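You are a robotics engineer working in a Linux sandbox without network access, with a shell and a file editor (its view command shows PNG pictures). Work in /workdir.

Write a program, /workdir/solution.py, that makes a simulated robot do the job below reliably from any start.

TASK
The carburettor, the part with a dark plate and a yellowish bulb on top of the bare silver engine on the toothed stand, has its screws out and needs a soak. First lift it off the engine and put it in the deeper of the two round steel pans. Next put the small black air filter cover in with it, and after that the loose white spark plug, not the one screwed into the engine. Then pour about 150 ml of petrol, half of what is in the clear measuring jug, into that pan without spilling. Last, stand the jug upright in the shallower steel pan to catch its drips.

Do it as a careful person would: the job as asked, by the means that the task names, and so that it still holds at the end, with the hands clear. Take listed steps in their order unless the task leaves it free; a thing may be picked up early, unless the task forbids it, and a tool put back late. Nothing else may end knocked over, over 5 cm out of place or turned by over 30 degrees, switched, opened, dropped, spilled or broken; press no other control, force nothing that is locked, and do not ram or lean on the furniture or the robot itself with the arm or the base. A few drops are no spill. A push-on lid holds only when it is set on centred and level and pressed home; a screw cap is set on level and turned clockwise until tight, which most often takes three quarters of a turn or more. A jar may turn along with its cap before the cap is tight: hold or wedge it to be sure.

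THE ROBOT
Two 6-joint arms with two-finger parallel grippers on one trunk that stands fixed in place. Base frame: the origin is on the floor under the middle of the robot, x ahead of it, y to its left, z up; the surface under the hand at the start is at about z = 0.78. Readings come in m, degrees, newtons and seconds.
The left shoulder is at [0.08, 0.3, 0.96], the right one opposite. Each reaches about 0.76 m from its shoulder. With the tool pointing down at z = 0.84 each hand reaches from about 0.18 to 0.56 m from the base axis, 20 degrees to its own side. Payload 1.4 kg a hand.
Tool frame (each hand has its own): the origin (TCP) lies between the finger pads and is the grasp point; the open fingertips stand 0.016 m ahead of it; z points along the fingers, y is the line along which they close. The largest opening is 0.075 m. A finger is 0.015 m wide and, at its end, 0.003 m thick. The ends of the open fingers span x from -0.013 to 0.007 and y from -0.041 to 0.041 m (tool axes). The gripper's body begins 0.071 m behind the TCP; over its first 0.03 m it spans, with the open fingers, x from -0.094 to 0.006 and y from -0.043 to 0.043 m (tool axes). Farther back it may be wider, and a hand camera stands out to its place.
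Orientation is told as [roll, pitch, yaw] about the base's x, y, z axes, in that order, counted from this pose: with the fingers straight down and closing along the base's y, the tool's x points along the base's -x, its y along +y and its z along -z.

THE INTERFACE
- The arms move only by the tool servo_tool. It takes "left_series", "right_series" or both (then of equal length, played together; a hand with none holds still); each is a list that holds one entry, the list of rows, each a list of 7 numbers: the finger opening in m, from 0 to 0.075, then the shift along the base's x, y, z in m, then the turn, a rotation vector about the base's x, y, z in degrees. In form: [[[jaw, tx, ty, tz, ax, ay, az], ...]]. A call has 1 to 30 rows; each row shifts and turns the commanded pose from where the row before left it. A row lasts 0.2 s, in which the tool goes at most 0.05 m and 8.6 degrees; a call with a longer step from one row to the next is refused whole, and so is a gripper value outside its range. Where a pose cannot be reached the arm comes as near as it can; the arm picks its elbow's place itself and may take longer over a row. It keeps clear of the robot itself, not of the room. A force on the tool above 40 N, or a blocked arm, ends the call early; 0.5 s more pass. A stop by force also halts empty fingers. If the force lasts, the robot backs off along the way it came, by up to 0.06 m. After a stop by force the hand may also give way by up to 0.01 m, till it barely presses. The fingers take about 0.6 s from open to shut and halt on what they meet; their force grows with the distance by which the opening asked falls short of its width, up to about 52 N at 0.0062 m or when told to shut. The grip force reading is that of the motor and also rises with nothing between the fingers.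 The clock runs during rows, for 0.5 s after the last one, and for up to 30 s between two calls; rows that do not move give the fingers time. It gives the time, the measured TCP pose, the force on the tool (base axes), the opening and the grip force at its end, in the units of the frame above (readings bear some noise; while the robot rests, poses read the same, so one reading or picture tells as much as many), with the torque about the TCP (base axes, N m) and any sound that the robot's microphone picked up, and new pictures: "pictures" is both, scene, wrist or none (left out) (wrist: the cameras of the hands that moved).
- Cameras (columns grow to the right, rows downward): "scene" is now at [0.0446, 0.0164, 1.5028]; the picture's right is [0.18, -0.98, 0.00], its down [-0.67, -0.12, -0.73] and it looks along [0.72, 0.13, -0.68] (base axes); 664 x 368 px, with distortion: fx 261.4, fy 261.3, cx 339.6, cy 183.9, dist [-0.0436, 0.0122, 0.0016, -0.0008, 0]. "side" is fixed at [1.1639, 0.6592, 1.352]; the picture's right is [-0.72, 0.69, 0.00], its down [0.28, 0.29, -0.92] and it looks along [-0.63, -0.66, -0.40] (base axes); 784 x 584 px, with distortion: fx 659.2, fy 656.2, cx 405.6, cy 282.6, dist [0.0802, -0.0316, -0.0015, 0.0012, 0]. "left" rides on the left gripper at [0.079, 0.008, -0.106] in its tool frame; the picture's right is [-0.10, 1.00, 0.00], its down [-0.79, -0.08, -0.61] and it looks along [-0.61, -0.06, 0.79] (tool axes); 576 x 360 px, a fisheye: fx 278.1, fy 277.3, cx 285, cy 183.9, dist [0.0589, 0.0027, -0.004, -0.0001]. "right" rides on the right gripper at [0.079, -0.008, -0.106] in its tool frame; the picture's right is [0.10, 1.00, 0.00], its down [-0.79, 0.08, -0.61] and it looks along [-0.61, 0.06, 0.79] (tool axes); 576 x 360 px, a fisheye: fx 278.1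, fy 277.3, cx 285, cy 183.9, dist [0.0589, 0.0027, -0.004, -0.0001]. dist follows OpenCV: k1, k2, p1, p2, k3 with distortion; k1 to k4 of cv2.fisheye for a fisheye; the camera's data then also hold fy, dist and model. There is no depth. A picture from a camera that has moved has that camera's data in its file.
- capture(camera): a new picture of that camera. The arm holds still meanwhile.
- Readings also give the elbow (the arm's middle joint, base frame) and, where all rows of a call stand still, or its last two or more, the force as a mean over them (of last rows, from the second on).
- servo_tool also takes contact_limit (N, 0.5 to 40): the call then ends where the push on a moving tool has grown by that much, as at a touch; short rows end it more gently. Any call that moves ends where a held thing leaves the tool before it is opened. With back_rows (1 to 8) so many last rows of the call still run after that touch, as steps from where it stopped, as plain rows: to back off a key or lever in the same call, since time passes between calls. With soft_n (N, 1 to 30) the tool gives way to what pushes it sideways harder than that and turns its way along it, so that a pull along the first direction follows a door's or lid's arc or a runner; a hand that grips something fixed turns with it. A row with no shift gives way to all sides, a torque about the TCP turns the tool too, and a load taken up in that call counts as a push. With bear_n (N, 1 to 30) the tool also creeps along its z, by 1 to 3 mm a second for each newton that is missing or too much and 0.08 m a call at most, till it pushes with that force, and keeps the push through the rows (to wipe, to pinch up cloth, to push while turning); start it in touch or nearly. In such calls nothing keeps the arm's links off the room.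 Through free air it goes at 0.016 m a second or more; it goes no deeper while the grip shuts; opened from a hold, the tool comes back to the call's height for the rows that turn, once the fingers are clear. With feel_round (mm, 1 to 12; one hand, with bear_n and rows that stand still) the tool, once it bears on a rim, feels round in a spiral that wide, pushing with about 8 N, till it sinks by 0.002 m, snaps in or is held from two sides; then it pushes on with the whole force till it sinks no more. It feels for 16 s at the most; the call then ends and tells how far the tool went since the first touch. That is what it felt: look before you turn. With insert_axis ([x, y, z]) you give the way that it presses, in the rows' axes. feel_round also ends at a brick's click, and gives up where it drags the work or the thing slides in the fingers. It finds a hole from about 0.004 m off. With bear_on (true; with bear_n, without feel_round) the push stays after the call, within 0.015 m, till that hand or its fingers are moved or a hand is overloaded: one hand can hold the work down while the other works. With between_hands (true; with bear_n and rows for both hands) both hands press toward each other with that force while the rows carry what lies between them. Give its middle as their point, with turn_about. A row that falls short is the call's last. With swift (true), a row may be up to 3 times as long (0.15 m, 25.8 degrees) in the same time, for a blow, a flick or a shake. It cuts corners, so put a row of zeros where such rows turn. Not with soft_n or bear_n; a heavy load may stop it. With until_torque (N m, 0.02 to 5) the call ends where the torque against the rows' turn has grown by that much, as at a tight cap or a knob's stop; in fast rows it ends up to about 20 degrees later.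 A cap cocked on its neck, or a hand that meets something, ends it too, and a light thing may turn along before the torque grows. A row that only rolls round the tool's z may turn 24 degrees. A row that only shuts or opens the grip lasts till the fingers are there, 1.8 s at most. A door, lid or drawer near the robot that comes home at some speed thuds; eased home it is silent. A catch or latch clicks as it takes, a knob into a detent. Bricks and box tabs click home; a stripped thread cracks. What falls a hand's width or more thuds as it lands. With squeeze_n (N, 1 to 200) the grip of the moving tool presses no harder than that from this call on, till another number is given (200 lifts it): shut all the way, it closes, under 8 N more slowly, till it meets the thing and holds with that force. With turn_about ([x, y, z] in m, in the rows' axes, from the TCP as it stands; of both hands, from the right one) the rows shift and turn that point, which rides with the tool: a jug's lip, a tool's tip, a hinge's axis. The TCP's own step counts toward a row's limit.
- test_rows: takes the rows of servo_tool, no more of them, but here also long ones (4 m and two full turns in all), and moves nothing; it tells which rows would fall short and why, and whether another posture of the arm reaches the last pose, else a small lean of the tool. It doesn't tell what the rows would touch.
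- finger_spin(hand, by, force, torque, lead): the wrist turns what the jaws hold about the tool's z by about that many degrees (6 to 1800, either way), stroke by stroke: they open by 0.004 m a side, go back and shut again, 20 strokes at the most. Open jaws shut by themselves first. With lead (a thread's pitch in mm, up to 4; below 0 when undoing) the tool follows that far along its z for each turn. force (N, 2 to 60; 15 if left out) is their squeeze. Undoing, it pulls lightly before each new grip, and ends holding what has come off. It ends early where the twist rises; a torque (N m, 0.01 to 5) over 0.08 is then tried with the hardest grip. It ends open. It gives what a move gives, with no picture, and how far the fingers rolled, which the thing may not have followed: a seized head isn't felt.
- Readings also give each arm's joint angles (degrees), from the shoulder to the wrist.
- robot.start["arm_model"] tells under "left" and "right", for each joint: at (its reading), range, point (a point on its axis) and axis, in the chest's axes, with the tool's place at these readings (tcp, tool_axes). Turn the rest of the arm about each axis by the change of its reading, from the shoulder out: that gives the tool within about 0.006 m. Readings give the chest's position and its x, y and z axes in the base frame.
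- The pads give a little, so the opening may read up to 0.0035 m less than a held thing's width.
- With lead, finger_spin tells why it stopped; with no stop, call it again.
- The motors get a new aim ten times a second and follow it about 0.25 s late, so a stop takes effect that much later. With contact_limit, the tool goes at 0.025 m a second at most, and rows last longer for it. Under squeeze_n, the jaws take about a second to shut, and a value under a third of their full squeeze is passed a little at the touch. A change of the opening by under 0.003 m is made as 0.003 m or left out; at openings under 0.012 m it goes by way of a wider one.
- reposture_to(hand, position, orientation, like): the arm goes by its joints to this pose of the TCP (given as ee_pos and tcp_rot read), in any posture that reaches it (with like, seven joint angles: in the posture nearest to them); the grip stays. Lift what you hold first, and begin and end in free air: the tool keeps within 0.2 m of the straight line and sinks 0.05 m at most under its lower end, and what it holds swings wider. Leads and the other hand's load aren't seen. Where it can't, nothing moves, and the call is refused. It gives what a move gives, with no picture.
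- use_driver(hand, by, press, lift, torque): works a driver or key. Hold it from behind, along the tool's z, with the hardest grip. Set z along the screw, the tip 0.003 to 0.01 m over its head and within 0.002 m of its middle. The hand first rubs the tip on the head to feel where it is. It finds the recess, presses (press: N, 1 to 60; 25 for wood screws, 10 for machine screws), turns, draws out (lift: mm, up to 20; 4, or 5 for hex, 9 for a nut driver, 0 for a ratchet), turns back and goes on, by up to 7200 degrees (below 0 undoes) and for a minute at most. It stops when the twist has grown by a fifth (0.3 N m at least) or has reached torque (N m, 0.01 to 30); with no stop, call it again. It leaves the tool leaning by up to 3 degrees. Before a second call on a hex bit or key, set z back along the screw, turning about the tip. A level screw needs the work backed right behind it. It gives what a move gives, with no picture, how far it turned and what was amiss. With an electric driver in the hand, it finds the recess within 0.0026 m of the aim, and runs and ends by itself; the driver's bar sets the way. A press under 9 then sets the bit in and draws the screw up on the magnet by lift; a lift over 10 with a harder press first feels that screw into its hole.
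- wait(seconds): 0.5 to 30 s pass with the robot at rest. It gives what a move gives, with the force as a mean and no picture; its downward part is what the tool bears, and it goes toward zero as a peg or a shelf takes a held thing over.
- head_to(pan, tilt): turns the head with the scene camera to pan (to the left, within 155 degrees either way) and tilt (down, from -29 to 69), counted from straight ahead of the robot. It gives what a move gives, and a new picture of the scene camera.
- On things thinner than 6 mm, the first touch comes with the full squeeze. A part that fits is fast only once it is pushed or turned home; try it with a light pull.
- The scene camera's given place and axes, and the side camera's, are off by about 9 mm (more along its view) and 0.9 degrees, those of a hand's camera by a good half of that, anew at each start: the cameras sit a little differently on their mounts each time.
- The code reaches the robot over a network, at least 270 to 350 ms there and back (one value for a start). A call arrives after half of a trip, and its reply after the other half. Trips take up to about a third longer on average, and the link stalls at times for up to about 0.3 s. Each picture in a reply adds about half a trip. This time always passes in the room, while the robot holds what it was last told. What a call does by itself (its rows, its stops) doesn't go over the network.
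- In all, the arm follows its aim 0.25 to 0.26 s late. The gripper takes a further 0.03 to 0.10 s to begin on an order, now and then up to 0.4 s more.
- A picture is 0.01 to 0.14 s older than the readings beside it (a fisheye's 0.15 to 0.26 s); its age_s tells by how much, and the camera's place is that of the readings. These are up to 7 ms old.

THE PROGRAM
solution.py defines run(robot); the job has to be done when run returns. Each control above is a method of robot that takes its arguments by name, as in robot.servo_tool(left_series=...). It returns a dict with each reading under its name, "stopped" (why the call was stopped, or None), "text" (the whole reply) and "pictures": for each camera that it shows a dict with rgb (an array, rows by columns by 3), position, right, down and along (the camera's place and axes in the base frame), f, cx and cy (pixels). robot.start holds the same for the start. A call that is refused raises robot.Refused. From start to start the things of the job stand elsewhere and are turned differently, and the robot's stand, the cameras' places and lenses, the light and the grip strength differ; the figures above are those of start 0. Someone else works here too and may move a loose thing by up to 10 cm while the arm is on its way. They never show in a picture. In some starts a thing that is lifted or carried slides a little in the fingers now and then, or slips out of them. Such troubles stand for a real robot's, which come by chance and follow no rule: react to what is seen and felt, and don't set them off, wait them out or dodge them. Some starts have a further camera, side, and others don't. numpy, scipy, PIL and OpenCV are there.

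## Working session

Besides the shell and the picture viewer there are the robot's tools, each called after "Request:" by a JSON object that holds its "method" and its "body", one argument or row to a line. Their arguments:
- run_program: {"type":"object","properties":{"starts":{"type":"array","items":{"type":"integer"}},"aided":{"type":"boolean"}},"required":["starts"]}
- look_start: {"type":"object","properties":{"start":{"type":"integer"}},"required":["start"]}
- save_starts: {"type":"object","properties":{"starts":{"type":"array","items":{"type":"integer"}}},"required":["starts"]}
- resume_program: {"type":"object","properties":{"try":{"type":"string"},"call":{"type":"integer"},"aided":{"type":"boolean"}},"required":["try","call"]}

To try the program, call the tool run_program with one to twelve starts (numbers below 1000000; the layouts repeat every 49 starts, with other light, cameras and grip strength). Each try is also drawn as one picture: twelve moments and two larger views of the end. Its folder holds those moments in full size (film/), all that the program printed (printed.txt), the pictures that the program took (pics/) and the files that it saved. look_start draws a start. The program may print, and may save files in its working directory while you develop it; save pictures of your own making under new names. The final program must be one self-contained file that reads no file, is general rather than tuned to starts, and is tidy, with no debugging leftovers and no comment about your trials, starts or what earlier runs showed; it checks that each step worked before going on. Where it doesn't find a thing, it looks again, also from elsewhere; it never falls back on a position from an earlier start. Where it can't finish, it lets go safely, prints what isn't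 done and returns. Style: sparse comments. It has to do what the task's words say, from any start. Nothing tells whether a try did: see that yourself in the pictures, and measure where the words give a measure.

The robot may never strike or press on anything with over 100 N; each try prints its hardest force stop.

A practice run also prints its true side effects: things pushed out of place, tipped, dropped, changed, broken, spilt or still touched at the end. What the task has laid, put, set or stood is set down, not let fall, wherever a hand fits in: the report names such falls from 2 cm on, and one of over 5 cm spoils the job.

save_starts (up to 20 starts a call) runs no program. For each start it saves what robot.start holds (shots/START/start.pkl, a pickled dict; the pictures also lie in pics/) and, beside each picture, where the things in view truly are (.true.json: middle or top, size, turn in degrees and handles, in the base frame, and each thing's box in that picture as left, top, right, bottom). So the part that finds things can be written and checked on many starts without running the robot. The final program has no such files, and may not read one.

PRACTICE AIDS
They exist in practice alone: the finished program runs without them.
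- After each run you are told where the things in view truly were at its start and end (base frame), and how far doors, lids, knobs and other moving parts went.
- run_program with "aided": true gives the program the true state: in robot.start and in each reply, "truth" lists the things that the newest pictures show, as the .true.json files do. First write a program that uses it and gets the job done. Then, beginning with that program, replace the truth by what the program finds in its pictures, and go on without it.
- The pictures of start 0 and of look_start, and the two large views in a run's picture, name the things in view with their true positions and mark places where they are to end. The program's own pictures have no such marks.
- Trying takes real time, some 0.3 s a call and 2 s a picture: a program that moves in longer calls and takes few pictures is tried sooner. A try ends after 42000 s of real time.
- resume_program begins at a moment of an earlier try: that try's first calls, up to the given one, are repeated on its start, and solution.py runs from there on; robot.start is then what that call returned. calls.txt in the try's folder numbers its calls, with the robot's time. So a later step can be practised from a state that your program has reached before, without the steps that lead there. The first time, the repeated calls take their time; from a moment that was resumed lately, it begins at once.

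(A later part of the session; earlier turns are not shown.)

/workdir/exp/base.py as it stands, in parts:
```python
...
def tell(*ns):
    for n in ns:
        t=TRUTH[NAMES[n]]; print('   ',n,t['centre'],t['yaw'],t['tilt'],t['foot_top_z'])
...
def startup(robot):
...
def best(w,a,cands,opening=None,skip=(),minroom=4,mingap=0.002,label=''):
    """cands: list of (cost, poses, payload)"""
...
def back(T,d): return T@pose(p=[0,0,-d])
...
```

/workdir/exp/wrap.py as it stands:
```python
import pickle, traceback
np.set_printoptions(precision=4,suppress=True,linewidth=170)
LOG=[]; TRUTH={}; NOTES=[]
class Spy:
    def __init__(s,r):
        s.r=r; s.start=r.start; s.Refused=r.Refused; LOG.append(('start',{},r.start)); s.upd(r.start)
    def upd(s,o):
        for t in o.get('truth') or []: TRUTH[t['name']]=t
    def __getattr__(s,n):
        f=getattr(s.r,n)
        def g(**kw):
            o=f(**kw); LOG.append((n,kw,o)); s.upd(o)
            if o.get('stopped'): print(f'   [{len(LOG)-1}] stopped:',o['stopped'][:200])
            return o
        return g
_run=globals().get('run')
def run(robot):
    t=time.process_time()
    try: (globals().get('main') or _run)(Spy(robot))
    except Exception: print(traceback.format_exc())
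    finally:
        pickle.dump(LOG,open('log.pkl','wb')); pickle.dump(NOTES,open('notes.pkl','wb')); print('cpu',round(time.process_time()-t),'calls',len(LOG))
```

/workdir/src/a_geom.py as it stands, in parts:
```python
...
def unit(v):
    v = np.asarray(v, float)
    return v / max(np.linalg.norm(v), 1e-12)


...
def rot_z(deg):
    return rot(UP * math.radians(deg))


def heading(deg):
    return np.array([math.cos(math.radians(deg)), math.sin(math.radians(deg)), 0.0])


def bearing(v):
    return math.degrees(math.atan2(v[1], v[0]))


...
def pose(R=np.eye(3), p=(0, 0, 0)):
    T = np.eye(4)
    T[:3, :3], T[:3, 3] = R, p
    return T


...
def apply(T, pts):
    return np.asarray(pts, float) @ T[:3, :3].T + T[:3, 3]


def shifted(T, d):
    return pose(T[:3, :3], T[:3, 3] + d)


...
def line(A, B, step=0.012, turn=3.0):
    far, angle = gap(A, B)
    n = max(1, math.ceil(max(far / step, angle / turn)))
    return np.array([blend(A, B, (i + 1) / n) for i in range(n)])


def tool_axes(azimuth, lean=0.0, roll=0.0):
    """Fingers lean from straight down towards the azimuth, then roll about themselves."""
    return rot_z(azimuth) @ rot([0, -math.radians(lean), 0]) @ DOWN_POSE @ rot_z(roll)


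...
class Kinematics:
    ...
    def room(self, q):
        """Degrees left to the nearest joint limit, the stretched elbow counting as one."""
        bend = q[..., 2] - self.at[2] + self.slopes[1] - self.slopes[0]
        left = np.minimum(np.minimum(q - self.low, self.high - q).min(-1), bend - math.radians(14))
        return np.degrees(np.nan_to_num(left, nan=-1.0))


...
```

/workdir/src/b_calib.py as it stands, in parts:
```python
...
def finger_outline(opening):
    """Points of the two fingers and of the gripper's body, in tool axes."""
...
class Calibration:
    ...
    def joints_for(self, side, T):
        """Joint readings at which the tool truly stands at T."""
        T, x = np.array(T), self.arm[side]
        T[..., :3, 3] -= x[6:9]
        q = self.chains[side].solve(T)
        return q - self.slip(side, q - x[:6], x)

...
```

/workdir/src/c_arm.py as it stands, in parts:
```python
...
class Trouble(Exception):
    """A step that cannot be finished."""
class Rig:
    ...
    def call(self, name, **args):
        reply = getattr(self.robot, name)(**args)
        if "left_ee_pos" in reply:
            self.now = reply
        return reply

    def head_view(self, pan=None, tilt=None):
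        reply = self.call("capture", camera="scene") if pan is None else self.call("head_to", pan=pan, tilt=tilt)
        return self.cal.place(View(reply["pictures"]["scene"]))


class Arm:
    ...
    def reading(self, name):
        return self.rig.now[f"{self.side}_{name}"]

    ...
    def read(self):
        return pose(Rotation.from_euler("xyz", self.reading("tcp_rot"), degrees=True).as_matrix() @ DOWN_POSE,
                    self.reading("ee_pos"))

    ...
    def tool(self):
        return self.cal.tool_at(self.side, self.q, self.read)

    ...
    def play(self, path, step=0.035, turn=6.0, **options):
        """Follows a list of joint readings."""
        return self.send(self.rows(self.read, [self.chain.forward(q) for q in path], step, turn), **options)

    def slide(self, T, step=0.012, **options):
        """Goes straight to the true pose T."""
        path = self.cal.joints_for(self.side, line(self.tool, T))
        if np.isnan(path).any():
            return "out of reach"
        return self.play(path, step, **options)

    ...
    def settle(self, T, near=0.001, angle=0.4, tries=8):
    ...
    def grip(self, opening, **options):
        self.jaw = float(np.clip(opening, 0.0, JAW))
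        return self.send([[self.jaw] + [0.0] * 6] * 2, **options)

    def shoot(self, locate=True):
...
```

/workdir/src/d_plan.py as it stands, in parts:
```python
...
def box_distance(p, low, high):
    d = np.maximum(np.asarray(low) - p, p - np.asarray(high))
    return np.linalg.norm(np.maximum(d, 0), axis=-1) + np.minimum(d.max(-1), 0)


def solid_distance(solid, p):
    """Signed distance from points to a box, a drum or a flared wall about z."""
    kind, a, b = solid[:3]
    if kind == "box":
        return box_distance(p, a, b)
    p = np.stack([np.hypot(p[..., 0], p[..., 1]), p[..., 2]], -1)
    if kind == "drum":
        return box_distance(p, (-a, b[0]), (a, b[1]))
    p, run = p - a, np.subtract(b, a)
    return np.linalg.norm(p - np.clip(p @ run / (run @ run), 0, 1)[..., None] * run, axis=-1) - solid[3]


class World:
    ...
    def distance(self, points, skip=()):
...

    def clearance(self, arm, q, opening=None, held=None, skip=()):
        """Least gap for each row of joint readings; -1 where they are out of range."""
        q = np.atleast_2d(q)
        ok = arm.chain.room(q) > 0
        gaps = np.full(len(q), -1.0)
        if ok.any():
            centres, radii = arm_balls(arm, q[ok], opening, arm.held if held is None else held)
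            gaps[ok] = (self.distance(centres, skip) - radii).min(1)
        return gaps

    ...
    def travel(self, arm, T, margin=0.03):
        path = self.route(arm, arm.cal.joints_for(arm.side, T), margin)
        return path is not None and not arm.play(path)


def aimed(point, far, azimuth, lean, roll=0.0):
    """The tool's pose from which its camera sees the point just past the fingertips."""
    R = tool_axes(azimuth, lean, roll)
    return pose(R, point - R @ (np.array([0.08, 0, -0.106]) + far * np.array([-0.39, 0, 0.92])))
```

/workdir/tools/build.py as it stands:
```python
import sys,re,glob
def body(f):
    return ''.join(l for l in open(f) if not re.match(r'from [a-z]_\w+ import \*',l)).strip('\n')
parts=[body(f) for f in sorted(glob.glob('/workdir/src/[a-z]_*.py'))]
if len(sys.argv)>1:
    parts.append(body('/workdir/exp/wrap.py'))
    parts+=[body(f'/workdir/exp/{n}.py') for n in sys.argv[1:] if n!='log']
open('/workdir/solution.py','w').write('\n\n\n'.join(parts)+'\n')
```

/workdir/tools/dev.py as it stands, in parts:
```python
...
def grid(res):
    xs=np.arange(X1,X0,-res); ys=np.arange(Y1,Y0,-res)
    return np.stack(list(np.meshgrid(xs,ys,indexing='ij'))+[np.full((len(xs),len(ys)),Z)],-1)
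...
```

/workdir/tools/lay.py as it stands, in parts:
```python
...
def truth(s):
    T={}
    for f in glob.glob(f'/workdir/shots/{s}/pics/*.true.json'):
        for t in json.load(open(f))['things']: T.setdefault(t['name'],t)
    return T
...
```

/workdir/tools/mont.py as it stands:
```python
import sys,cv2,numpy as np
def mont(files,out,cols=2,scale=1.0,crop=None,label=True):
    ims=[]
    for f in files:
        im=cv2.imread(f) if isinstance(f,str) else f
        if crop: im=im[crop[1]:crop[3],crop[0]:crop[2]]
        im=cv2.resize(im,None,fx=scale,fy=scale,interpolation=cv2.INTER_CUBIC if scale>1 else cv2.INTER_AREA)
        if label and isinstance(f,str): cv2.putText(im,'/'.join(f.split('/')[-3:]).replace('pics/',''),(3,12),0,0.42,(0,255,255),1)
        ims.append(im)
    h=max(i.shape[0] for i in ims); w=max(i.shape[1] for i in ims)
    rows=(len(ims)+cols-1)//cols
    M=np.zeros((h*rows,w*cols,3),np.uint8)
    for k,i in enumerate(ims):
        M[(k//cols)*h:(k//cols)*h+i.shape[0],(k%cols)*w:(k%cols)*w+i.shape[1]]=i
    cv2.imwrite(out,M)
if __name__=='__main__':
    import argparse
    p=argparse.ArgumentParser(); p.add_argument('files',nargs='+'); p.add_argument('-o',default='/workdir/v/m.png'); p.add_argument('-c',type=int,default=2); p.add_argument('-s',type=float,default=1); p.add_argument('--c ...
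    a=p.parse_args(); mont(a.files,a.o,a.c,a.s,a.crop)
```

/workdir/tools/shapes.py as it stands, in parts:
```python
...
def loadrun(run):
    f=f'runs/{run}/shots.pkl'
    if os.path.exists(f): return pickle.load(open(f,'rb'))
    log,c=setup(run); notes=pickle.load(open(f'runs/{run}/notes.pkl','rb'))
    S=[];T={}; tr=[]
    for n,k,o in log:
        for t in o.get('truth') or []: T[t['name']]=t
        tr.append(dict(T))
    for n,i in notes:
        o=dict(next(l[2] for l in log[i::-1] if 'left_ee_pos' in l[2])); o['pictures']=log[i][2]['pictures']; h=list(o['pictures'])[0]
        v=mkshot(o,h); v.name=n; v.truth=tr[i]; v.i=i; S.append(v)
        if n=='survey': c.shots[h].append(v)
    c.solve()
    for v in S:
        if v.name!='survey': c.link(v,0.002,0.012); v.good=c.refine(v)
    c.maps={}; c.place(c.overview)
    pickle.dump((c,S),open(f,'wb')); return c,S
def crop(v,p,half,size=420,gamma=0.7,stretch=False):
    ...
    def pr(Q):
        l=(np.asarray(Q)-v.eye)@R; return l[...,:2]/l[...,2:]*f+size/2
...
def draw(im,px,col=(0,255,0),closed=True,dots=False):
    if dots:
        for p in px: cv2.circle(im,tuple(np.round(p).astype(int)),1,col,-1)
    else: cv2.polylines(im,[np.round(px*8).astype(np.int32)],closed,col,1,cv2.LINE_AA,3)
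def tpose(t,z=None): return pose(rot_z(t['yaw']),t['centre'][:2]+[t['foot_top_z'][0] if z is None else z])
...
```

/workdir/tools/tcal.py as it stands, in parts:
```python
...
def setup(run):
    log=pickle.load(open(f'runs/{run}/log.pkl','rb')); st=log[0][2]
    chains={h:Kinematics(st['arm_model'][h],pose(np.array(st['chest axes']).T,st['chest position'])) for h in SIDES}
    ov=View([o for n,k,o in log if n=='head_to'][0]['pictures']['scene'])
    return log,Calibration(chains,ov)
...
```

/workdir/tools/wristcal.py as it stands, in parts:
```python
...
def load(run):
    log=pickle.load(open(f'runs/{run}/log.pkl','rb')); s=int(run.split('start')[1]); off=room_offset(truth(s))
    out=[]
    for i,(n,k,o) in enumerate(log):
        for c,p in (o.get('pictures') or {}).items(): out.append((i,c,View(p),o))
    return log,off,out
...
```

```bash
cd /workdir && python3 - <<'E'
d=open('src/d_plan.py').read()
d=d.replace('''    """Signed distance from points to a box, a drum or a flared wall about z."""
    kind, a, b = solid[:3]
    if kind == "box":
        return box_distance(p, a, b)
''','''    """Signed distance from points to a box, or to a prism, a drum or a flared wall along z."""
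    kind, a, b = solid[:3]
    if kind == "box":
        return box_distance(p, a, b)
    if kind == "prism":
        run = np.roll(a, -1, 0) - a
        out = np.c_[run[:, 1], -run[:, 0]] / np.linalg.norm(run, axis=1)[:, None]
        side = (p[..., :2] @ out.T - (a * out).sum(1)).max(-1)
        return box_distance(np.stack([side, p[..., 2]], -1), (-1, b[0]), (0, b[1]))
''')
d=d.replace('''    def clearance(self''','''    def relief(self, centre, half, cell):
        """Heights of the things' tops on a square grid."""
        u = np.arange(-half, half + cell / 2, cell)
        points = np.dstack(np.meshgrid(u, u, indexing="ij") + (np.full((len(u),) * 2, 0.12),)) + centre
        for _ in range(40):
            points[..., 2] -= np.maximum(self.distance(points), 0)
        return points[..., 2]

    def clearance(self''')
open('src/d_plan.py','w').write(d)
E
cat > exp/e5.py <<'E'
PLATE=np.array([(-0.0395,-0.033),(-0.037,-0.039),(-0.031,-0.0415),(0.014,-0.0415),(0.020,-0.039),(0.0225,-0.033),(0.0225,0.030),(0.020,0.037),(0.014,0.040),(0.002,0.040),(-0.008,0.036),(-0.030,0.016),(-0.0395,0.004)])
COV=np.array([(0.017,-0.041),(0.021,-0.036),(0.029,0),(0.032,0.02),(0.032,0.040),(-0.032,0.040),(-0.032,0.02),(-0.029,0),(-0.021,-0.036),(-0.017,-0.041)])
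SOL={'carb':[('prism',PLATE,(0.029,0.037)),('box',(-0.01,-0.008,0),(0.0345,0.04,0.03)),('box',(0.033,0.004,0.006),(0.05,0.022,0.024)),('box',(-0.012,-0.058,0.02),(0.002,-0.04,0.034)),('box',(0.008,0.04,0.005),(0.03,0.05,0.025))],
 'cover':[('prism',COV,(0,0.018)),('box',(-0.017,-0.028,0),(0.017,0.038,0.027))],
 'plug':[('box',(-0.0235,-0.0095,0),(0.0235,0.0095,0.019))]}
def skin(solids,cell=0.005):
    u=np.arange(-0.11,0.111,cell/2); P=np.stack(np.meshgrid(u,u,np.arange(0,0.15,cell/2),indexing='ij'),-1).reshape(-1,3)
    d=np.min([solid_distance(s,P) for s in solids],0); P=P[(d<=1e-4)&(d>-cell/2)]
    return P[np.unique(np.round(P/cell/1.4).astype(int),axis=0,return_index=True)[1]]
def hull(P):
    from scipy.spatial import ConvexHull
    return P[ConvexHull(P).vertices]
def fingers(op):
    out=[]
    for part in finger_outline(op)[:2]:
        a,b=np.triu_indices(len(part),1); out+=[part]+[part[a]+s*(part[b]-part[a]) for s in(0.2,0.4,0.6,0.8)]
    P=np.vstack(out); return P[np.unique(np.round(P/0.006).astype(int),axis=0,return_index=True)[1]]
def stow(w,a,n,H,opening,Rs=None):
    tin=w.things['tin'][0][:3,3]; cell=0.002; top=w.relief(tin,0.14,cell); top=ndimage.grey_dilation(top,footprint=np.hypot(*np.mgrid[-2:3,-2:3])<2.3)
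    body=apply(H,skin(SOL[n])); mid=body.mean(0); P=np.vstack([body,fingers(opening)])-mid
    b=bearing(tin-a.foot); rng=np.random.default_rng(1); C=[]
    u=np.arange(-0.06,0.061,0.004); XY=np.stack(np.meshgrid(u,u),-1).reshape(-1,2); XY=XY[np.hypot(*XY.T)<0.06]
    for R in Rs:
        if a.chain.room(a.cal.joints_for(a.side,pose(R,tin+UP*0.04)))<0: continue
        Q=P@R.T; ij=np.clip(np.round((Q[None,:,:2]+XY[:,None]+0.14)/cell).astype(int),0,len(top)-1)
        z=(top[ij[...,0],ij[...,1]]-Q[:,2]).max(1)+0.002; cost=z-BENCH
        if n=='carb': cost=cost-0.2*XY@(R@H[:3,:3]@unit([1,-0.2,0]))[:2]
        for k in np.argsort(cost)[:3]:
            T=pose(R,np.r_[tin[:2]+XY[k],z[k]]-R@mid); C.append((cost[k]*1000,[T,shifted(T,UP*0.08)],(T,XY[k],z[k]-BENCH)))
    C.sort(key=lambda c:c[0]); a.held=None
    T,xy,z=best(w,a,C[:150],opening,mingap=0.0,label='stow'); print('   stow',xy,round(z,4),'tilt',round(math.degrees(math.acos(min(1,(T@H)[2,2])))))
    a.held=hull(body); return T
def stop(r):
    if r: raise Trouble(r)
def pick(w,a,n,G,opening,up=0.05,force=200,far=0.10):
    a.grip(opening)
    for k in range(3):
        T=TP(n); stop(not w.travel(a,back(T@G,far),0.02) and 'no route'); shoot(a,n)
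        stop(a.slide(back(T@G,0.04))); a.settle(back(T@G,0.04),0.0015,0.6,4); shoot(a,n)
        if gap(T,TP(n))[0]<0.005: break
        print('MOVED',n); a.slide(back(T@G,far)); w.things[n]=(TP(n),w.things[n][1])
    stop(a.slide(T@G,0.006)); a.settle(T@G,0.0015,0.7,6); print(n,'at',err(a,T@G)[0]); shoot(a,n+' at'); tell(n)
    a.grip(0,squeeze_n=force); a.rig.call('wait',seconds=0.6); print('   width',a.width,a.reading('grip_force'))
    H=inv(a.tool)@T; del w.things[n]
    stop(a.slide(shifted(a.tool,UP*up),0.008)); shoot(a,n+' held'); tell(n); print('   width',a.width,'expected',(a.tool@H)[:3,3])
    return H
def put(w,a,n,T,opening):
    if not w.travel(a,shifted(T,UP*0.08),0.025): a.rig.head_view(); shoot(a,'lost'); tell(n); raise Trouble('lost or no route')
    a.settle(shifted(T,UP*0.08),0.002,0.6,3); shoot(a,n+' held'); a.rig.head_view(); tell(n,'tin')
    stop(a.slide(shifted(T,UP*0.02),0.01)); a.settle(shifted(T,UP*0.02),0.0015,0.6,3)
    stop(a.slide(T,0.004)); a.settle(T,0.002,0.8,2); print('   put',err(a,T)[0],a.width); shoot(a,n+' held'); tell(n)
    a.grip(opening); a.held=None
    a.slide(shifted(T,UP*0.08),0.008); shoot(a,n+' in'); tell(n,'tin')
    tin=TP('tin')[:3,3]
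    for daz,lean in((0,20),(0,28),(0,36)):
        T=aimed(tin+UP*0.02,0.22,bearing(tin-a.foot)+daz,lean); q=a.cal.joints_for('left',T)
        if a.chain.room(q)>2 and w.clearance(a,q)[0]>0.02 and w.travel(a,T,0.02): shoot(a,n+' in'); break
def left_part(g,w):
    a=g.left; tin=TP('tin')[:3,3]; b=bearing(tin-a.foot); C=[]
    for n in SOL: w.things[n]=(TP(n),SOL[n])
    w.things['tin'][1].append(('drum',0.072,(0,0.004)))
    for L in(40,45,50,55):
        G=pose(tool_axes(90,L),[-0.0085,-0.023,0.039])
        for az in np.arange(-50,51,10)+b:
            P=pose(rot_z(az-90),tin+UP*0.007)
            C.append((abs(L-45)*0.3+abs(az-b)*0.05,[TP('carb')@G,back(TP('carb')@G,0.1),P@G,shifted(P@G,UP*0.09)],(G,L)))
    G,L=best(w,a,C,skip=['carb'],mingap=-0.003,label='carb')
    H=pick(w,a,'carb',G,0.075)
    T=stow(w,a,'carb',H,0.072,[rot_z(az-90)@H[:3,:3].T for az in np.arange(-40,41,10)+b])
    put(w,a,'carb',T,0.072); w.things['carb']=(T@H,SOL['carb'])
    Rs=[rot(heading(az)*math.radians(r))@tool_axes(az,L) for az in np.arange(-45,46,15)+b for L in(20,30,40,50) for r in(-45,-30,-15,0,15,30)]
    for n,op,opin in(('cover',0.075,0.07),('plug',0.04,0.03)):
        C=[]; P=TP(n)
        for flip in(0,180):
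            for L in(0,10,20,30,40):
                G=pose(tool_axes(flip+(90 if n=='cover' else 0),L),[0,0,0.0035+0.016*math.cos(math.radians(L))+0.007*math.sin(math.radians(L))])
                tip=apply(G,[0.002,0,0.008]); G[:2,3]+=np.array((0,0.008) if n=='cover' else (0.004,0))-tip[:2]
                C.append((abs(L-35)*0.2,[P@G,back(P@G,0.1)],(G,L,flip)))
        G,L,flip=best(w,a,C,op,skip=[n],mingap=0.001,label=n); print('   ',L,flip)
        H=pick(w,a,n,G,op); T=stow(w,a,n,H,opin,Rs); put(w,a,n,T,opin); w.things[n]=(T@H,SOL[n])
    w.travel(a,PARK['left']); g.head_view(); tell('carb','cover','plug')
SP=np.array([-0.0695,0,0.145]); ang=np.linspace(0,2*np.pi,12,endpoint=False)
JP=np.vstack([np.c_[r*np.cos(ang),r*np.sin(ang),0*ang+z] for r,z in((0.047,0),(0.051,0.04),(0.055,0.09),(0.06,0.145))]+[[SP,[0.1,0,0.025]]])
def tilt(tin,az,th):
    R=rot_z(az+180)@rot([0,-np.radians(th),0]); h=max(0.095,0.14*np.cos(np.radians(th))**1.3+0.085)
    return pose(R,np.r_[tin[:2],BENCH+h]-heading(az)*0.02-R@SP)
def follow(a,Ts,step,turn):
    stop(a.play(a.cal.joints_for(a.side,np.array(Ts)),step,turn))
def right_part(g,w):
    a=g.right; L=65; G=pose(tool_axes(90,L),[0.0955,0,0.10])
    def graspable(P):
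        q=a.cal.joints_for('right',np.array([P@G,back(P@G,0.07),shifted(P@G,UP*0.08)])); r=a.chain.room(q).min()
        return r if r>8 and w.clearance(a,q,0.03,skip=['jug']).min()>0.01 else -1
    for stage in range(3):
        P=TP('jug')
        if graspable(P)>0: break
        D=np.arange(-240,241,10); good=np.array([graspable(P@pose(rot_z(d))) for d in D]); good=ndimage.minimum_filter1d(good,3); bst=None
        for phi in(-130,-110,-90,-70,-50,50,70,90,110,130):
            for flip in(90,-90):
                for lean in(0,10,20,30):
                    Gp=pose(rot(heading(phi+90)*math.radians(5))@tool_axes(phi+flip,lean),heading(phi)*0.058+UP*0.137)
                    q=a.cal.joints_for('right',np.array([shifted(P@pose(rot_z(d))@Gp,UP*0.05) for d in D])); room=a.chain.room(q); lab=ndimage.label(room>4)[0]
                    if not lab[24]: continue
                    for k in np.nonzero(lab==lab[24])[0]:
                        lack=np.abs(D[good>0]-D[k]).min(); cost=lack+0.03*abs(D[k])-0.3*min(good[k],30)-0.3*min(room[min(k,24):max(k,24)+1].min(),15)+0.1*lean
                        if bst is None or cost<bst[0]: bst=(cost,Gp,D[k],phi,flip,lean,lack)
        print('turn',bst[2:]); Gp,d=bst[1:3]; sol=w.things['jug'][1]
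        H=pick(w,a,'jug',Gp,0.04,up=0.02,far=0.06)
        follow(a,[shifted(P@pose(rot_z(s))@Gp,UP*0.018) for s in np.linspace(0,d,abs(d)//4+2)[1:]],0.02,4.5); shoot(a,'jug held'); tell('jug')
        T=P@pose(rot_z(d))@Gp; a.slide(T,0.004); a.settle(T,0.002,0.8,3); a.grip(0.03); a.slide(back(T,0.06)); shoot(a,'jug'); tell('jug'); w.things['jug']=(TP('jug'),sol)
    P=TP('jug'); tin=TP('tin')[:3,3]; dish=TP('dish')[:3,3]
    H=pick(w,a,'jug',G,0.032,up=0.085,far=0.07); a.held=apply(H,JP); Hi=inv(H)
    az=best(w,a,[(abs(az-110)*0.1,[tilt(tin,az,th)@Hi for th in(0,20,40,55,65,72,80)],az) for az in range(60,181,10)],mingap=0.005,label='pour'); print('   az',az)
    follow(a,line(a.tool,tilt(tin,az,0)@Hi),0.015,4); a.settle(tilt(tin,az,0)@Hi,0.002,0.6,3); shoot(a,'jug held'); g.head_view(); tell('jug')
    for top in(66,70):
        follow(a,[tilt(tin,az,th)@Hi for th in np.arange(2,55,2)],0.02,3); shoot(a,'jug tilted'); tell('jug')
        follow(a,[tilt(tin,az,th)@Hi for th in np.arange(55,top+0.1,0.5)],0.02,3); g.call('wait',seconds=3); shoot(a,'jug tilted'); g.head_view(); tell('jug')
        print('   tilt est',round(math.degrees(math.acos((a.tool@H)[2,2])),1),a.reading('contact_force'))
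        follow(a,[tilt(tin,az,th)@Hi for th in np.arange(top-2,-1,-2)],0.02,3); g.call('wait',seconds=2); shoot(a,'jug held'); tell('jug')
    D=best(w,a,[(0,[pose(rot_z(y),dish+UP*z)@Hi for z in(0.018,0.085)],pose(rot_z(y),dish+UP*0.016)@Hi) for y in range(-200,20,5)],mingap=0.0,minroom=1,label='dish')
    follow(a,line(a.tool,shifted(D,UP*0.07)),0.015,4); a.settle(shifted(D,UP*0.07),0.002,0.6,3); shoot(a,'jug held'); g.head_view()
    a.slide(D,0.005); a.settle(D,0.002,0.8,3); shoot(a,'jug held'); tell('jug'); a.grip(0.03); a.held=None; a.slide(back(D,0.07),0.008); shoot(a,'jug in'); tell('jug')
    w.things['jug']=(TP('jug'),[('drum',0.062,(0,0.145)),('box',(-0.072,-0.012,0.02),(0.104,0.012,0.145))]); w.travel(a,PARK['right']); g.head_view()
def main(robot):
    g,w=startup(robot)
    for f in(left_part,right_part):
        try: f(g,w)
        except Trouble as e:
            print('TROUBLE',e); a=g.left if f is left_part else g.right; a.held=None; a.grip(0.075); a.slide(shifted(a.tool,UP*0.05)); w.travel(a,PARK[a.side]); g.head_view()
E
python3 tools/build.py base e5 && python3 -c "import ast;ast.parse(open('solution.py').read())"
```

```text
(no output)
```

Request:
{"method": "run_program", "body": {
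  "starts": [9],
  "aided": true
}}

```text
start 9: the program ran to its end; ended at 400 s after 188 calls; force stops 0; side effects: none; picture: runs/009_start9/film.png
truly, at the start (base frame, m): carburettor middle [0.512, 0.174, 1.049], turned -125.0 degrees; steel wash tin middle [0.416, -0.138, 0.809], turned 0.0 degrees; air filter cover middle [0.393, 0.407, 0.793], turned 39.0 degrees; new spark plug middle [0.35, 0.284, 0.789], turned -90.0 degrees; measuring jug middle [0.516, -0.391, 0.852], turned 116.0 degrees; screw dish middle [0.714, -0.262, 0.801], turned 73.0 degrees; starter cup middle [0.491, 0.187, 0.982], turned to 0.0 degrees (shut 0.0, open 360.0); sprocket engine stand middle [0.507, 0.165, 0.85], turned -90.0 degrees; bare engine middle [0.506, 0.18, 0.985], turned -125.0 degrees; choke lever middle [0.483, 0.198, 1.059], turned to 0.0 degrees (shut 0.0, open 40.0); intake block middle [0.517, 0.159, 1.021], turned -125.0 degrees; primer bulb middle [0.499, 0.133, 1.046], slid to -0.0 (shut 0.0, open 0.006); stop switch wire middle [0.589, 0.237, 0.992]; throttle lever middle [0.531, 0.138, 1.046], turned to -0.0 degrees (shut 0.0, open 60.0); spark plug middle [0.571, 0.113, 0.97], turned -125.0 degrees; oily cotton rag middle [0.612, -0.638, 0.794]
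truly, at the end (base frame, m): carburettor middle [0.405, -0.153, 0.802], turned -170.0 degrees; steel wash tin middle [0.414, -0.142, 0.809], turned 0.0 degrees; air filter cover middle [0.381, 0.383, 0.793], turned 40.0 degrees; new spark plug middle [0.35, 0.284, 0.789], turned -90.0 degrees; measuring jug middle [0.73, -0.277, 0.866], turned -79.0 degrees; screw dish middle [0.716, -0.266, 0.801], turned 79.0 degrees; starter cup middle [0.491, 0.187, 0.982], turned to 0.0 degrees (shut 0.0, open 360.0); throttle lever middle [0.393, -0.193, 0.799], turned to -0.0 degrees (shut 0.0, open 60.0)
truly, parts that move: starter cup turns from 0 (shut) to 360 (open) degrees: 0 at the start, 0 to 0 on the way, 0 at the end; choke lever turns from 0 (shut) to 40 (open) degrees: 0 at the start, 0 to 0 on the way, 0 at the end; primer bulb slides from 0 (shut) to 6 (open) mm: -0 at the start, -0 to -0 on the way, -0 at the end; throttle lever turns from 0 (shut) to 60 (open) degrees: -0 at the start, -0 to 44.6 on the way, -0 at the end; toolbox hasp turns from 186 (shut) to 0 (open) degrees: -0 at the start, -0 to -0 on the way, -0 at the end
{'left': 8, 'right': 8}
carb best (np.float64(6.4), 25, np.float64(0.0041))
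carb at [ 0.  -0.7  0.2]
    carb [0.512, 0.174, 1.049] -125.0 0 [1.031, 1.068]
   width 0.0592 49.7
    carb [0.509, 0.173, 1.087] -122.0 2 [1.067, 1.108]
   width 0.0592 expected [0.5072 0.1756 1.0695]
stow best (np.float64(29.1), 54, np.float64(0.0074))
   stow [-0.016 -0.012] 0.0272 tilt 0
    carb [0.401, -0.152, 0.876] -170.0 3 [0.854, 0.897]
    tin [0.416, -0.138, 0.809] 0.0 0 [0.78, 0.839]
   put [-7.2  1.8 -1.5] 0.0588
    carb [0.405, -0.154, 0.804] -170.0 2 [0.784, 0.824]
    carb [0.405, -0.153, 0.802] -170.0 0 [0.784, 0.821]
    tin [0.414, -0.142, 0.809] 0.0 0 [0.78, 0.839]
cover best (np.float64(7.3), 21, np.float64(0.0043))
    40 180
cover at [-0.4  2.3 -1. ]
    cover [0.393, 0.407, 0.793] 39.0 0 [0.78, 0.807]
   width 0.0584 49.1
    cover [0.379, 0.394, 0.827] 39.0 4 [0.811, 0.843]
   width 0.0584 expected [0.3788 0.3942 0.8139]
stow best (np.float64(60.7), 33, np.float64(0.0072))
   stow [0.024 0.012] 0.0556 tilt 0
    cover [0.379, 0.393, 0.827] 40.0 4 [0.811, 0.843]
TROUBLE lost or no route
turn (np.int64(100), -50, -90, 20, np.int64(0))
jug at [-0.5  0.2 -0.6]
    jug [0.516, -0.391, 0.852] 116.0 0 [0.78, 0.925]
   width 0.0032 50.3
    jug [0.515, -0.388, 0.854] 123.0 1 [0.779, 0.929]
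   width 0.0059 expected [ 0.5112 -0.4034  0.7897]
    jug [0.503, -0.41, 0.859] -138.0 2 [0.784, 0.933]
    jug [0.511, -0.411, 0.852] -138.0 0 [0.78, 0.925]
jug at [ 0.6 -0.   0.1]
    jug [0.512, -0.415, 0.852] -132.0 0 [0.78, 0.925]
   width 0.0095 49.8
    jug [0.5, -0.412, 0.892] -134.0 9 [0.803, 0.981]
   width 0.0095 expected [ 0.4938 -0.3942  0.8243]
pour best (0.0, 24, np.float64(0.0226))
   az 110
    jug [0.463, -0.235, 0.928] -68.0 3 [0.851, 1.005]
    jug [0.462, -0.255, 0.948] -55.0 56 [0.83, 1.067]
    jug [0.476, -0.249, 0.97] -69.0 70 [0.864, 1.076]
   tilt est 67.7 [1.1, -1.6, 0.4]
    jug [0.464, -0.235, 0.936] -73.0 5 [0.856, 1.017]
    jug [0.467, -0.254, 0.948] -60.0 54 [0.831, 1.064]
    jug [0.472, -0.246, 0.964] -66.0 73 [0.86, 1.068]
   tilt est 71.0 [1.0, -0.8, -0.6]
    jug [0.464, -0.234, 0.933] -72.0 4 [0.853, 1.014]
dish best (np.float64(0.8), 37, np.float64(0.018))
    jug [0.733, -0.274, 0.87] -83.0 4 [0.792, 0.948]
    jug [0.73, -0.277, 0.866] -79.0 0 [0.794, 0.939]
cpu 24 calls 189
```

```bash
cd /workdir && cat > tools/ls.py <<'E'
import sys,pickle,glob
from mont import *
run=sys.argv[1]; pat=sys.argv[2]
log=pickle.load(open(f'runs/{run}/log.pkl','rb')); notes=pickle.load(open(f'runs/{run}/notes.pkl','rb'))
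ims=[]
for n,i in notes:
    if any(n.startswith(p) for p in pat.split(',')):
        p=list(log[i][2]['pictures'].values())[0]; im=(255*(p['rgb'][::-1,::-1,::-1]/255)**0.75).astype(np.uint8).copy(); cv2.putText(im,f'{i} {n}',(3,14),0,0.5,(0,255,255),1); ims.append(im)
a=int(sys.argv[3]) if len(sys.argv)>3 else 0; b=int(sys.argv[4]) if len(sys.argv)>4 else a+12
print(len(ims)); mont(ims[a:b],'v/a.png',3)
E
python3 tools/ls.py 009_start9 jug 3 18
```

```text
20
```

View /workdir/v/a.png

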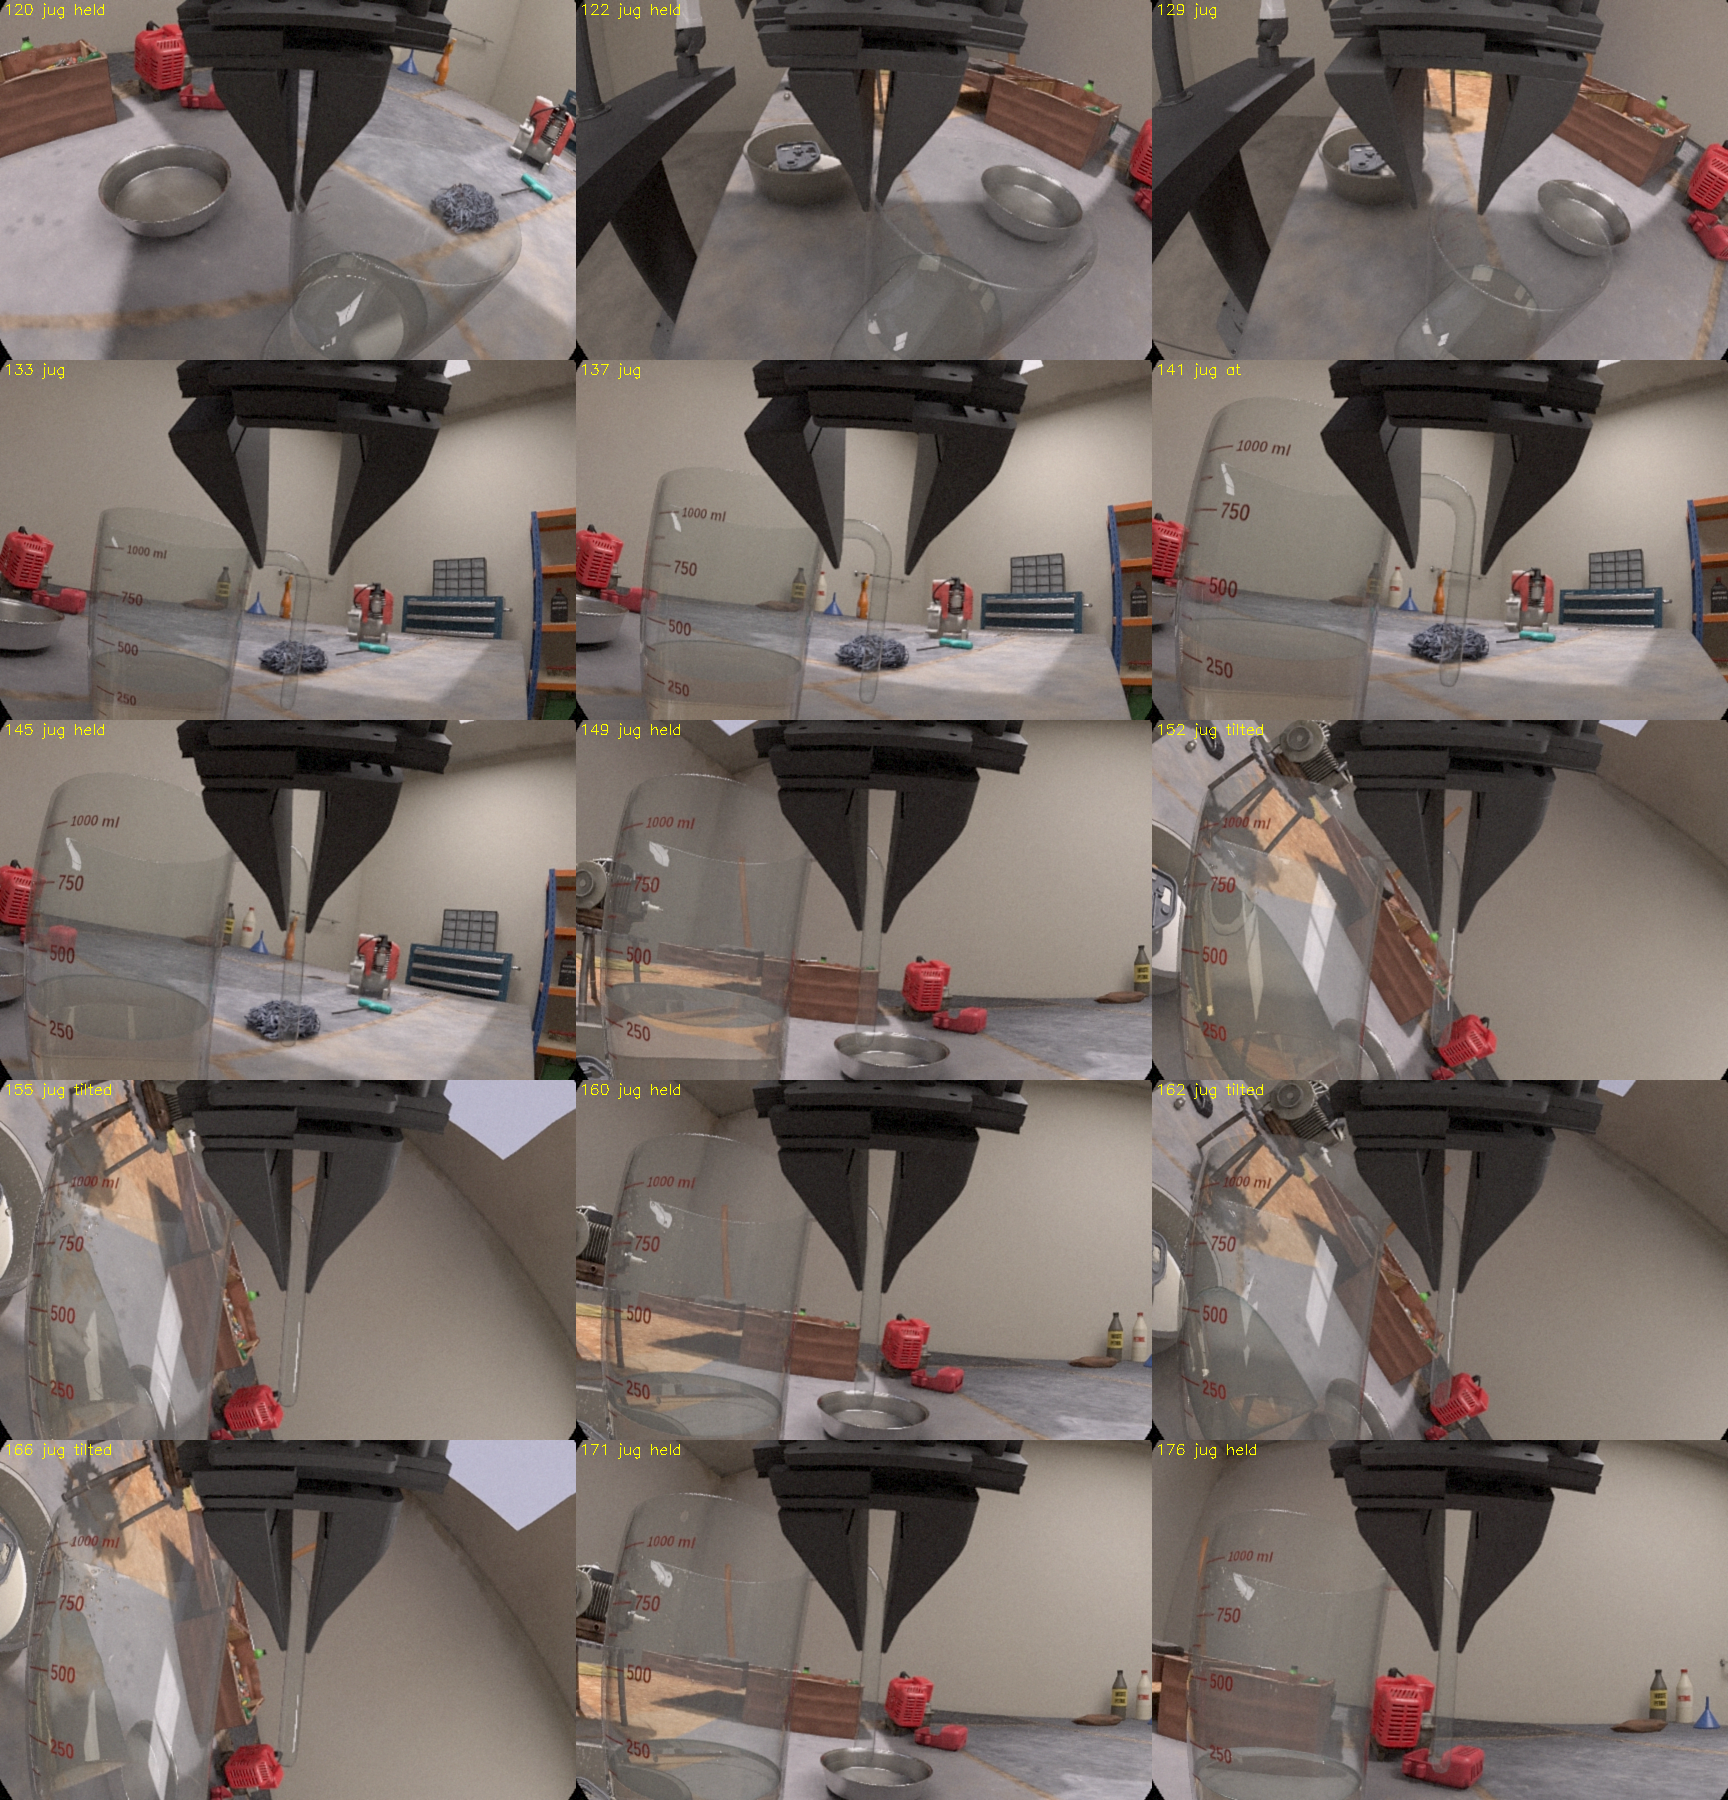

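```bash
cd /workdir && python3 tools/ls.py 009_start9 carb,cover,lost 2 14
```

```text
13
```

View /workdir/v/a.png

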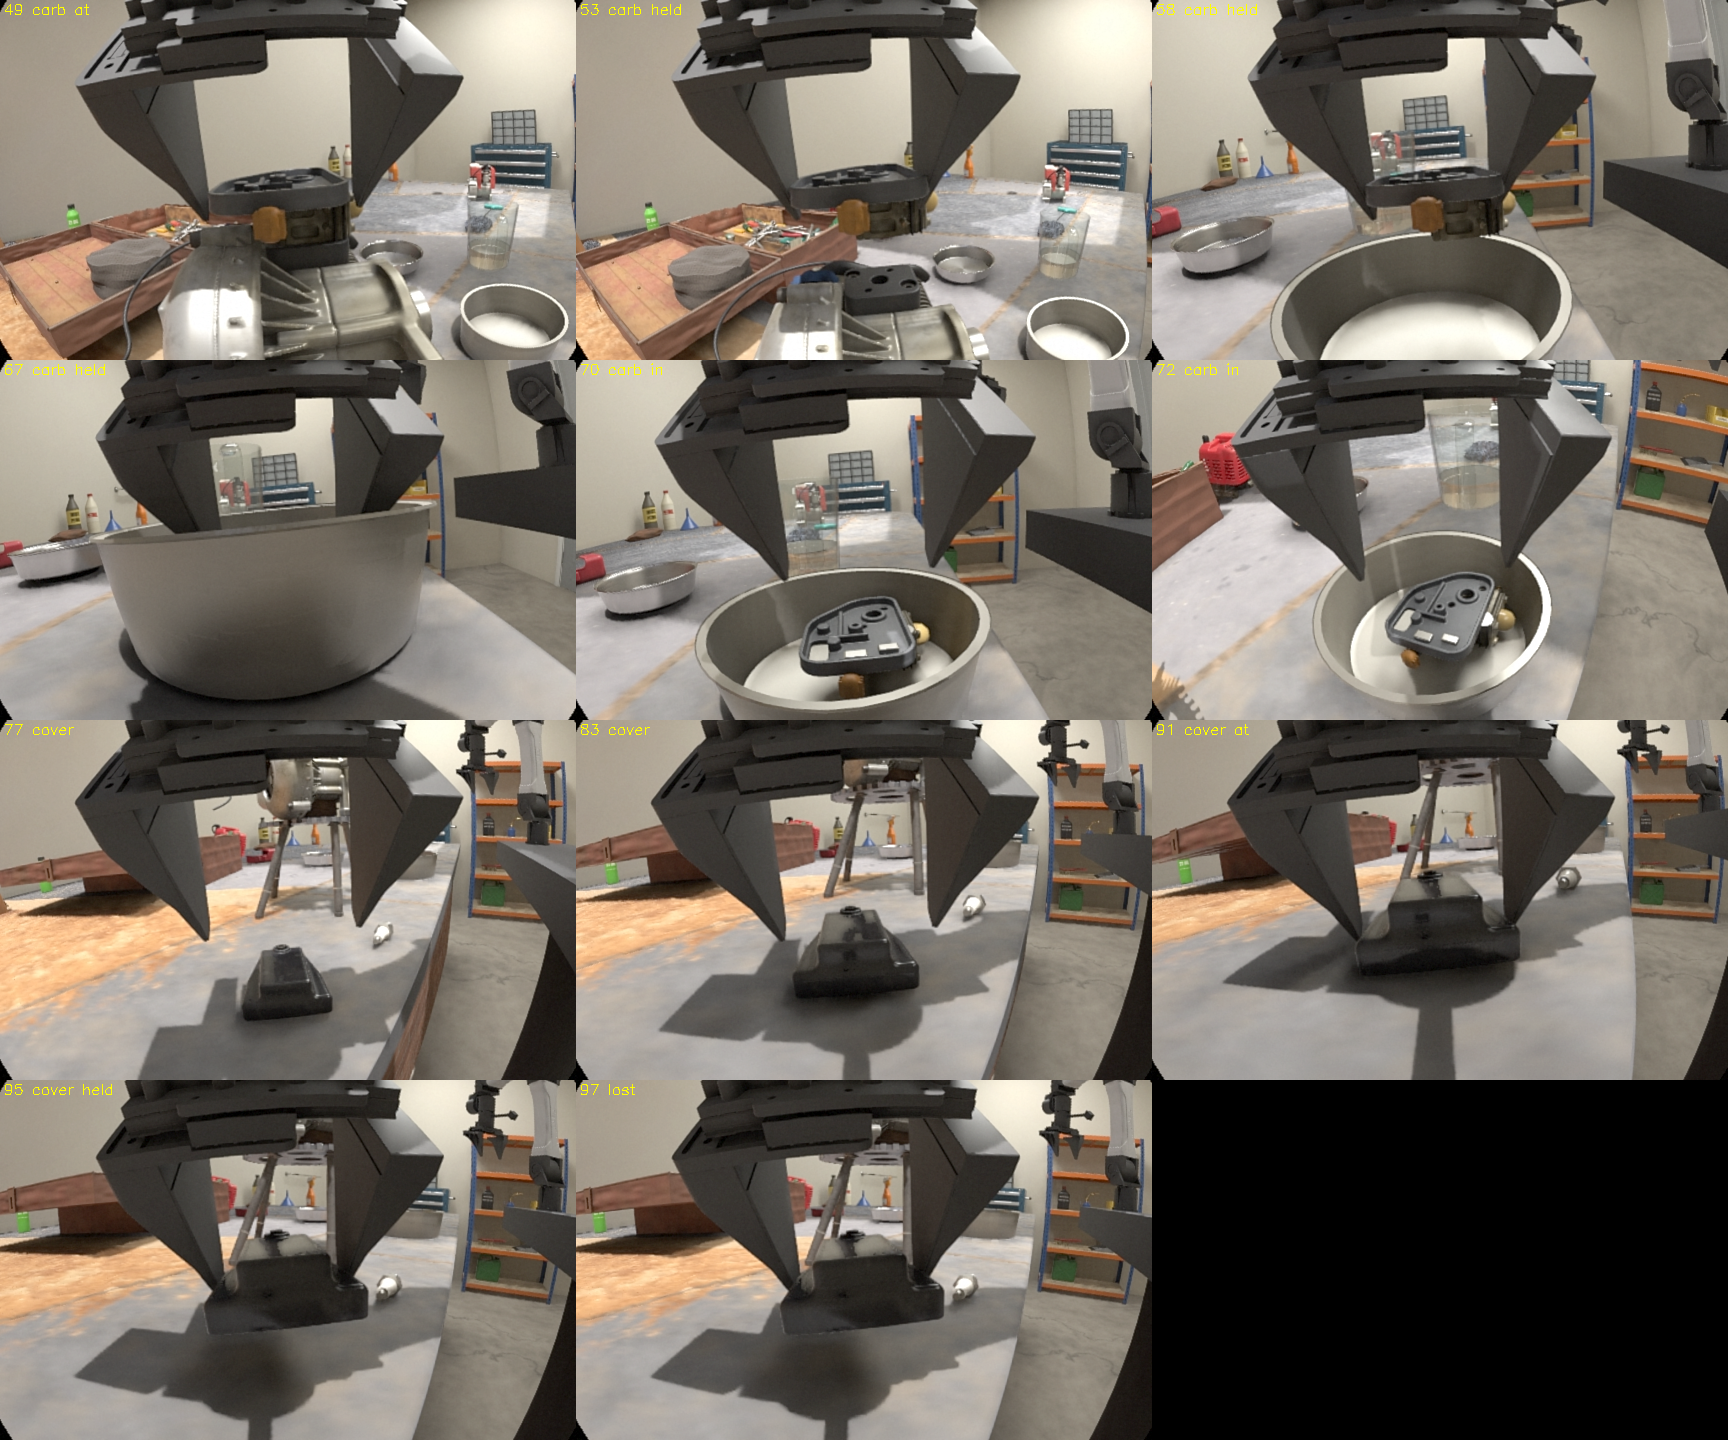

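```bash
cd /workdir
python3 - <<'E'
import sys; sys.path.insert(0,'tools')
from shapes import *
T=truth(30)
for n in ('throttle lever','choke lever','primer bulb','intake block','bare engine','sprocket engine stand','stop switch wire','spark plug','new spark plug'): print(n,{k:v for k,v in T[n].items() if k not in('name','box')})
c,S=loadrun('009_start9')
ims=[]
for v in S:
    if v.name in('cover','cover at'):
        t=v.truth['air filter cover']; im,pr=crop(v,np.array(t['centre']),0.06,size=500,gamma=0.5); P=tpose(t)
        COV=np.array([(0.017,-0.041),(0.021,-0.036),(0.029,0),(0.032,0.02),(0.032,0.040),(-0.032,0.040),(-0.032,0.02),(-0.029,0),(-0.021,-0.036),(-0.017,-0.041)])
        for z in(0,0.011): draw(im,pr(apply(P,np.c_[COV,np.full(10,z)])))
        draw(im,pr(apply(P,[[-0.016,0.038,0.025],[0.016,0.038,0.025],[0.016,-0.022,0.025],[-0.016,-0.022,0.025]])),(0,0,255)); ims.append(im)
c,S=loadrun('006_start30')
for v in [v for v in S if v.name=='air filter cover'][-9:]:
        t=v.truth['air filter cover']; im,pr=crop(v,np.array(t['centre']),0.06,size=500,gamma=0.5); ims.append(im)
mont(ims[:9],'v/a.png',3)
E
```

```text
throttle lever {'centre': [0.531, 0.138, 1.046], 'moves': 'turns', 'axis': [-0.82, 0.57, 0.0], 'pivot': [0.54, 0.143, 1.046], 'now': -0.0, 'shut_open': [0.0, 60.0]}
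choke lever {'centre': [0.483, 0.198, 1.059], 'moves': 'turns', 'axis': [0.0, 0.0, 1.0], 'pivot': [0.499, 0.187, 1.059], 'now': 0.0, 'shut_open': [0.0, 40.0]}
primer bulb {'centre': [0.499, 0.133, 1.046], 'moves': 'slides', 'axis': [0.57, 0.82, 0.0], 'now': -0.0, 'shut_open': [0.0, 0.006]}
intake block {'centre': [0.517, 0.159, 1.021], 'size': [0.049, 0.04, 0.02], 'yaw': -125.0, 'tilt': 0, 'foot_top_z': [1.011, 1.031]}
bare engine {'centre': [0.506, 0.18, 0.985], 'size': [0.119, 0.16, 0.13], 'yaw': -125.0, 'tilt': 0, 'foot_top_z': [0.92, 1.05]}
sprocket engine stand {'centre': [0.507, 0.165, 0.85], 'size': [0.222, 0.193, 0.14], 'yaw': -90.0, 'tilt': 0, 'foot_top_z': [0.78, 0.92]}
stop switch wire {'centre': [0.589, 0.237, 0.992], 'corners': [[0.581, 0.151, 1.018], [0.574, 0.306, 0.944], [0.574, 0.306, 0.944], [0.581, 0.151, 1.018]], 'top_z': 1.022}
spark plug {'centre': [0.571, 0.113, 0.97], 'size': [0.019, 0.022, 0.047], 'yaw': -125.0, 'tilt': 90, 'foot_top_z': [0.959, 0.981]}
new spark plug {'centre': [0.35, 0.284, 0.789], 'size': [0.019, 0.022, 0.047], 'yaw': -90.0, 'tilt': 90, 'foot_top_z': [0.78, 0.799]}
```

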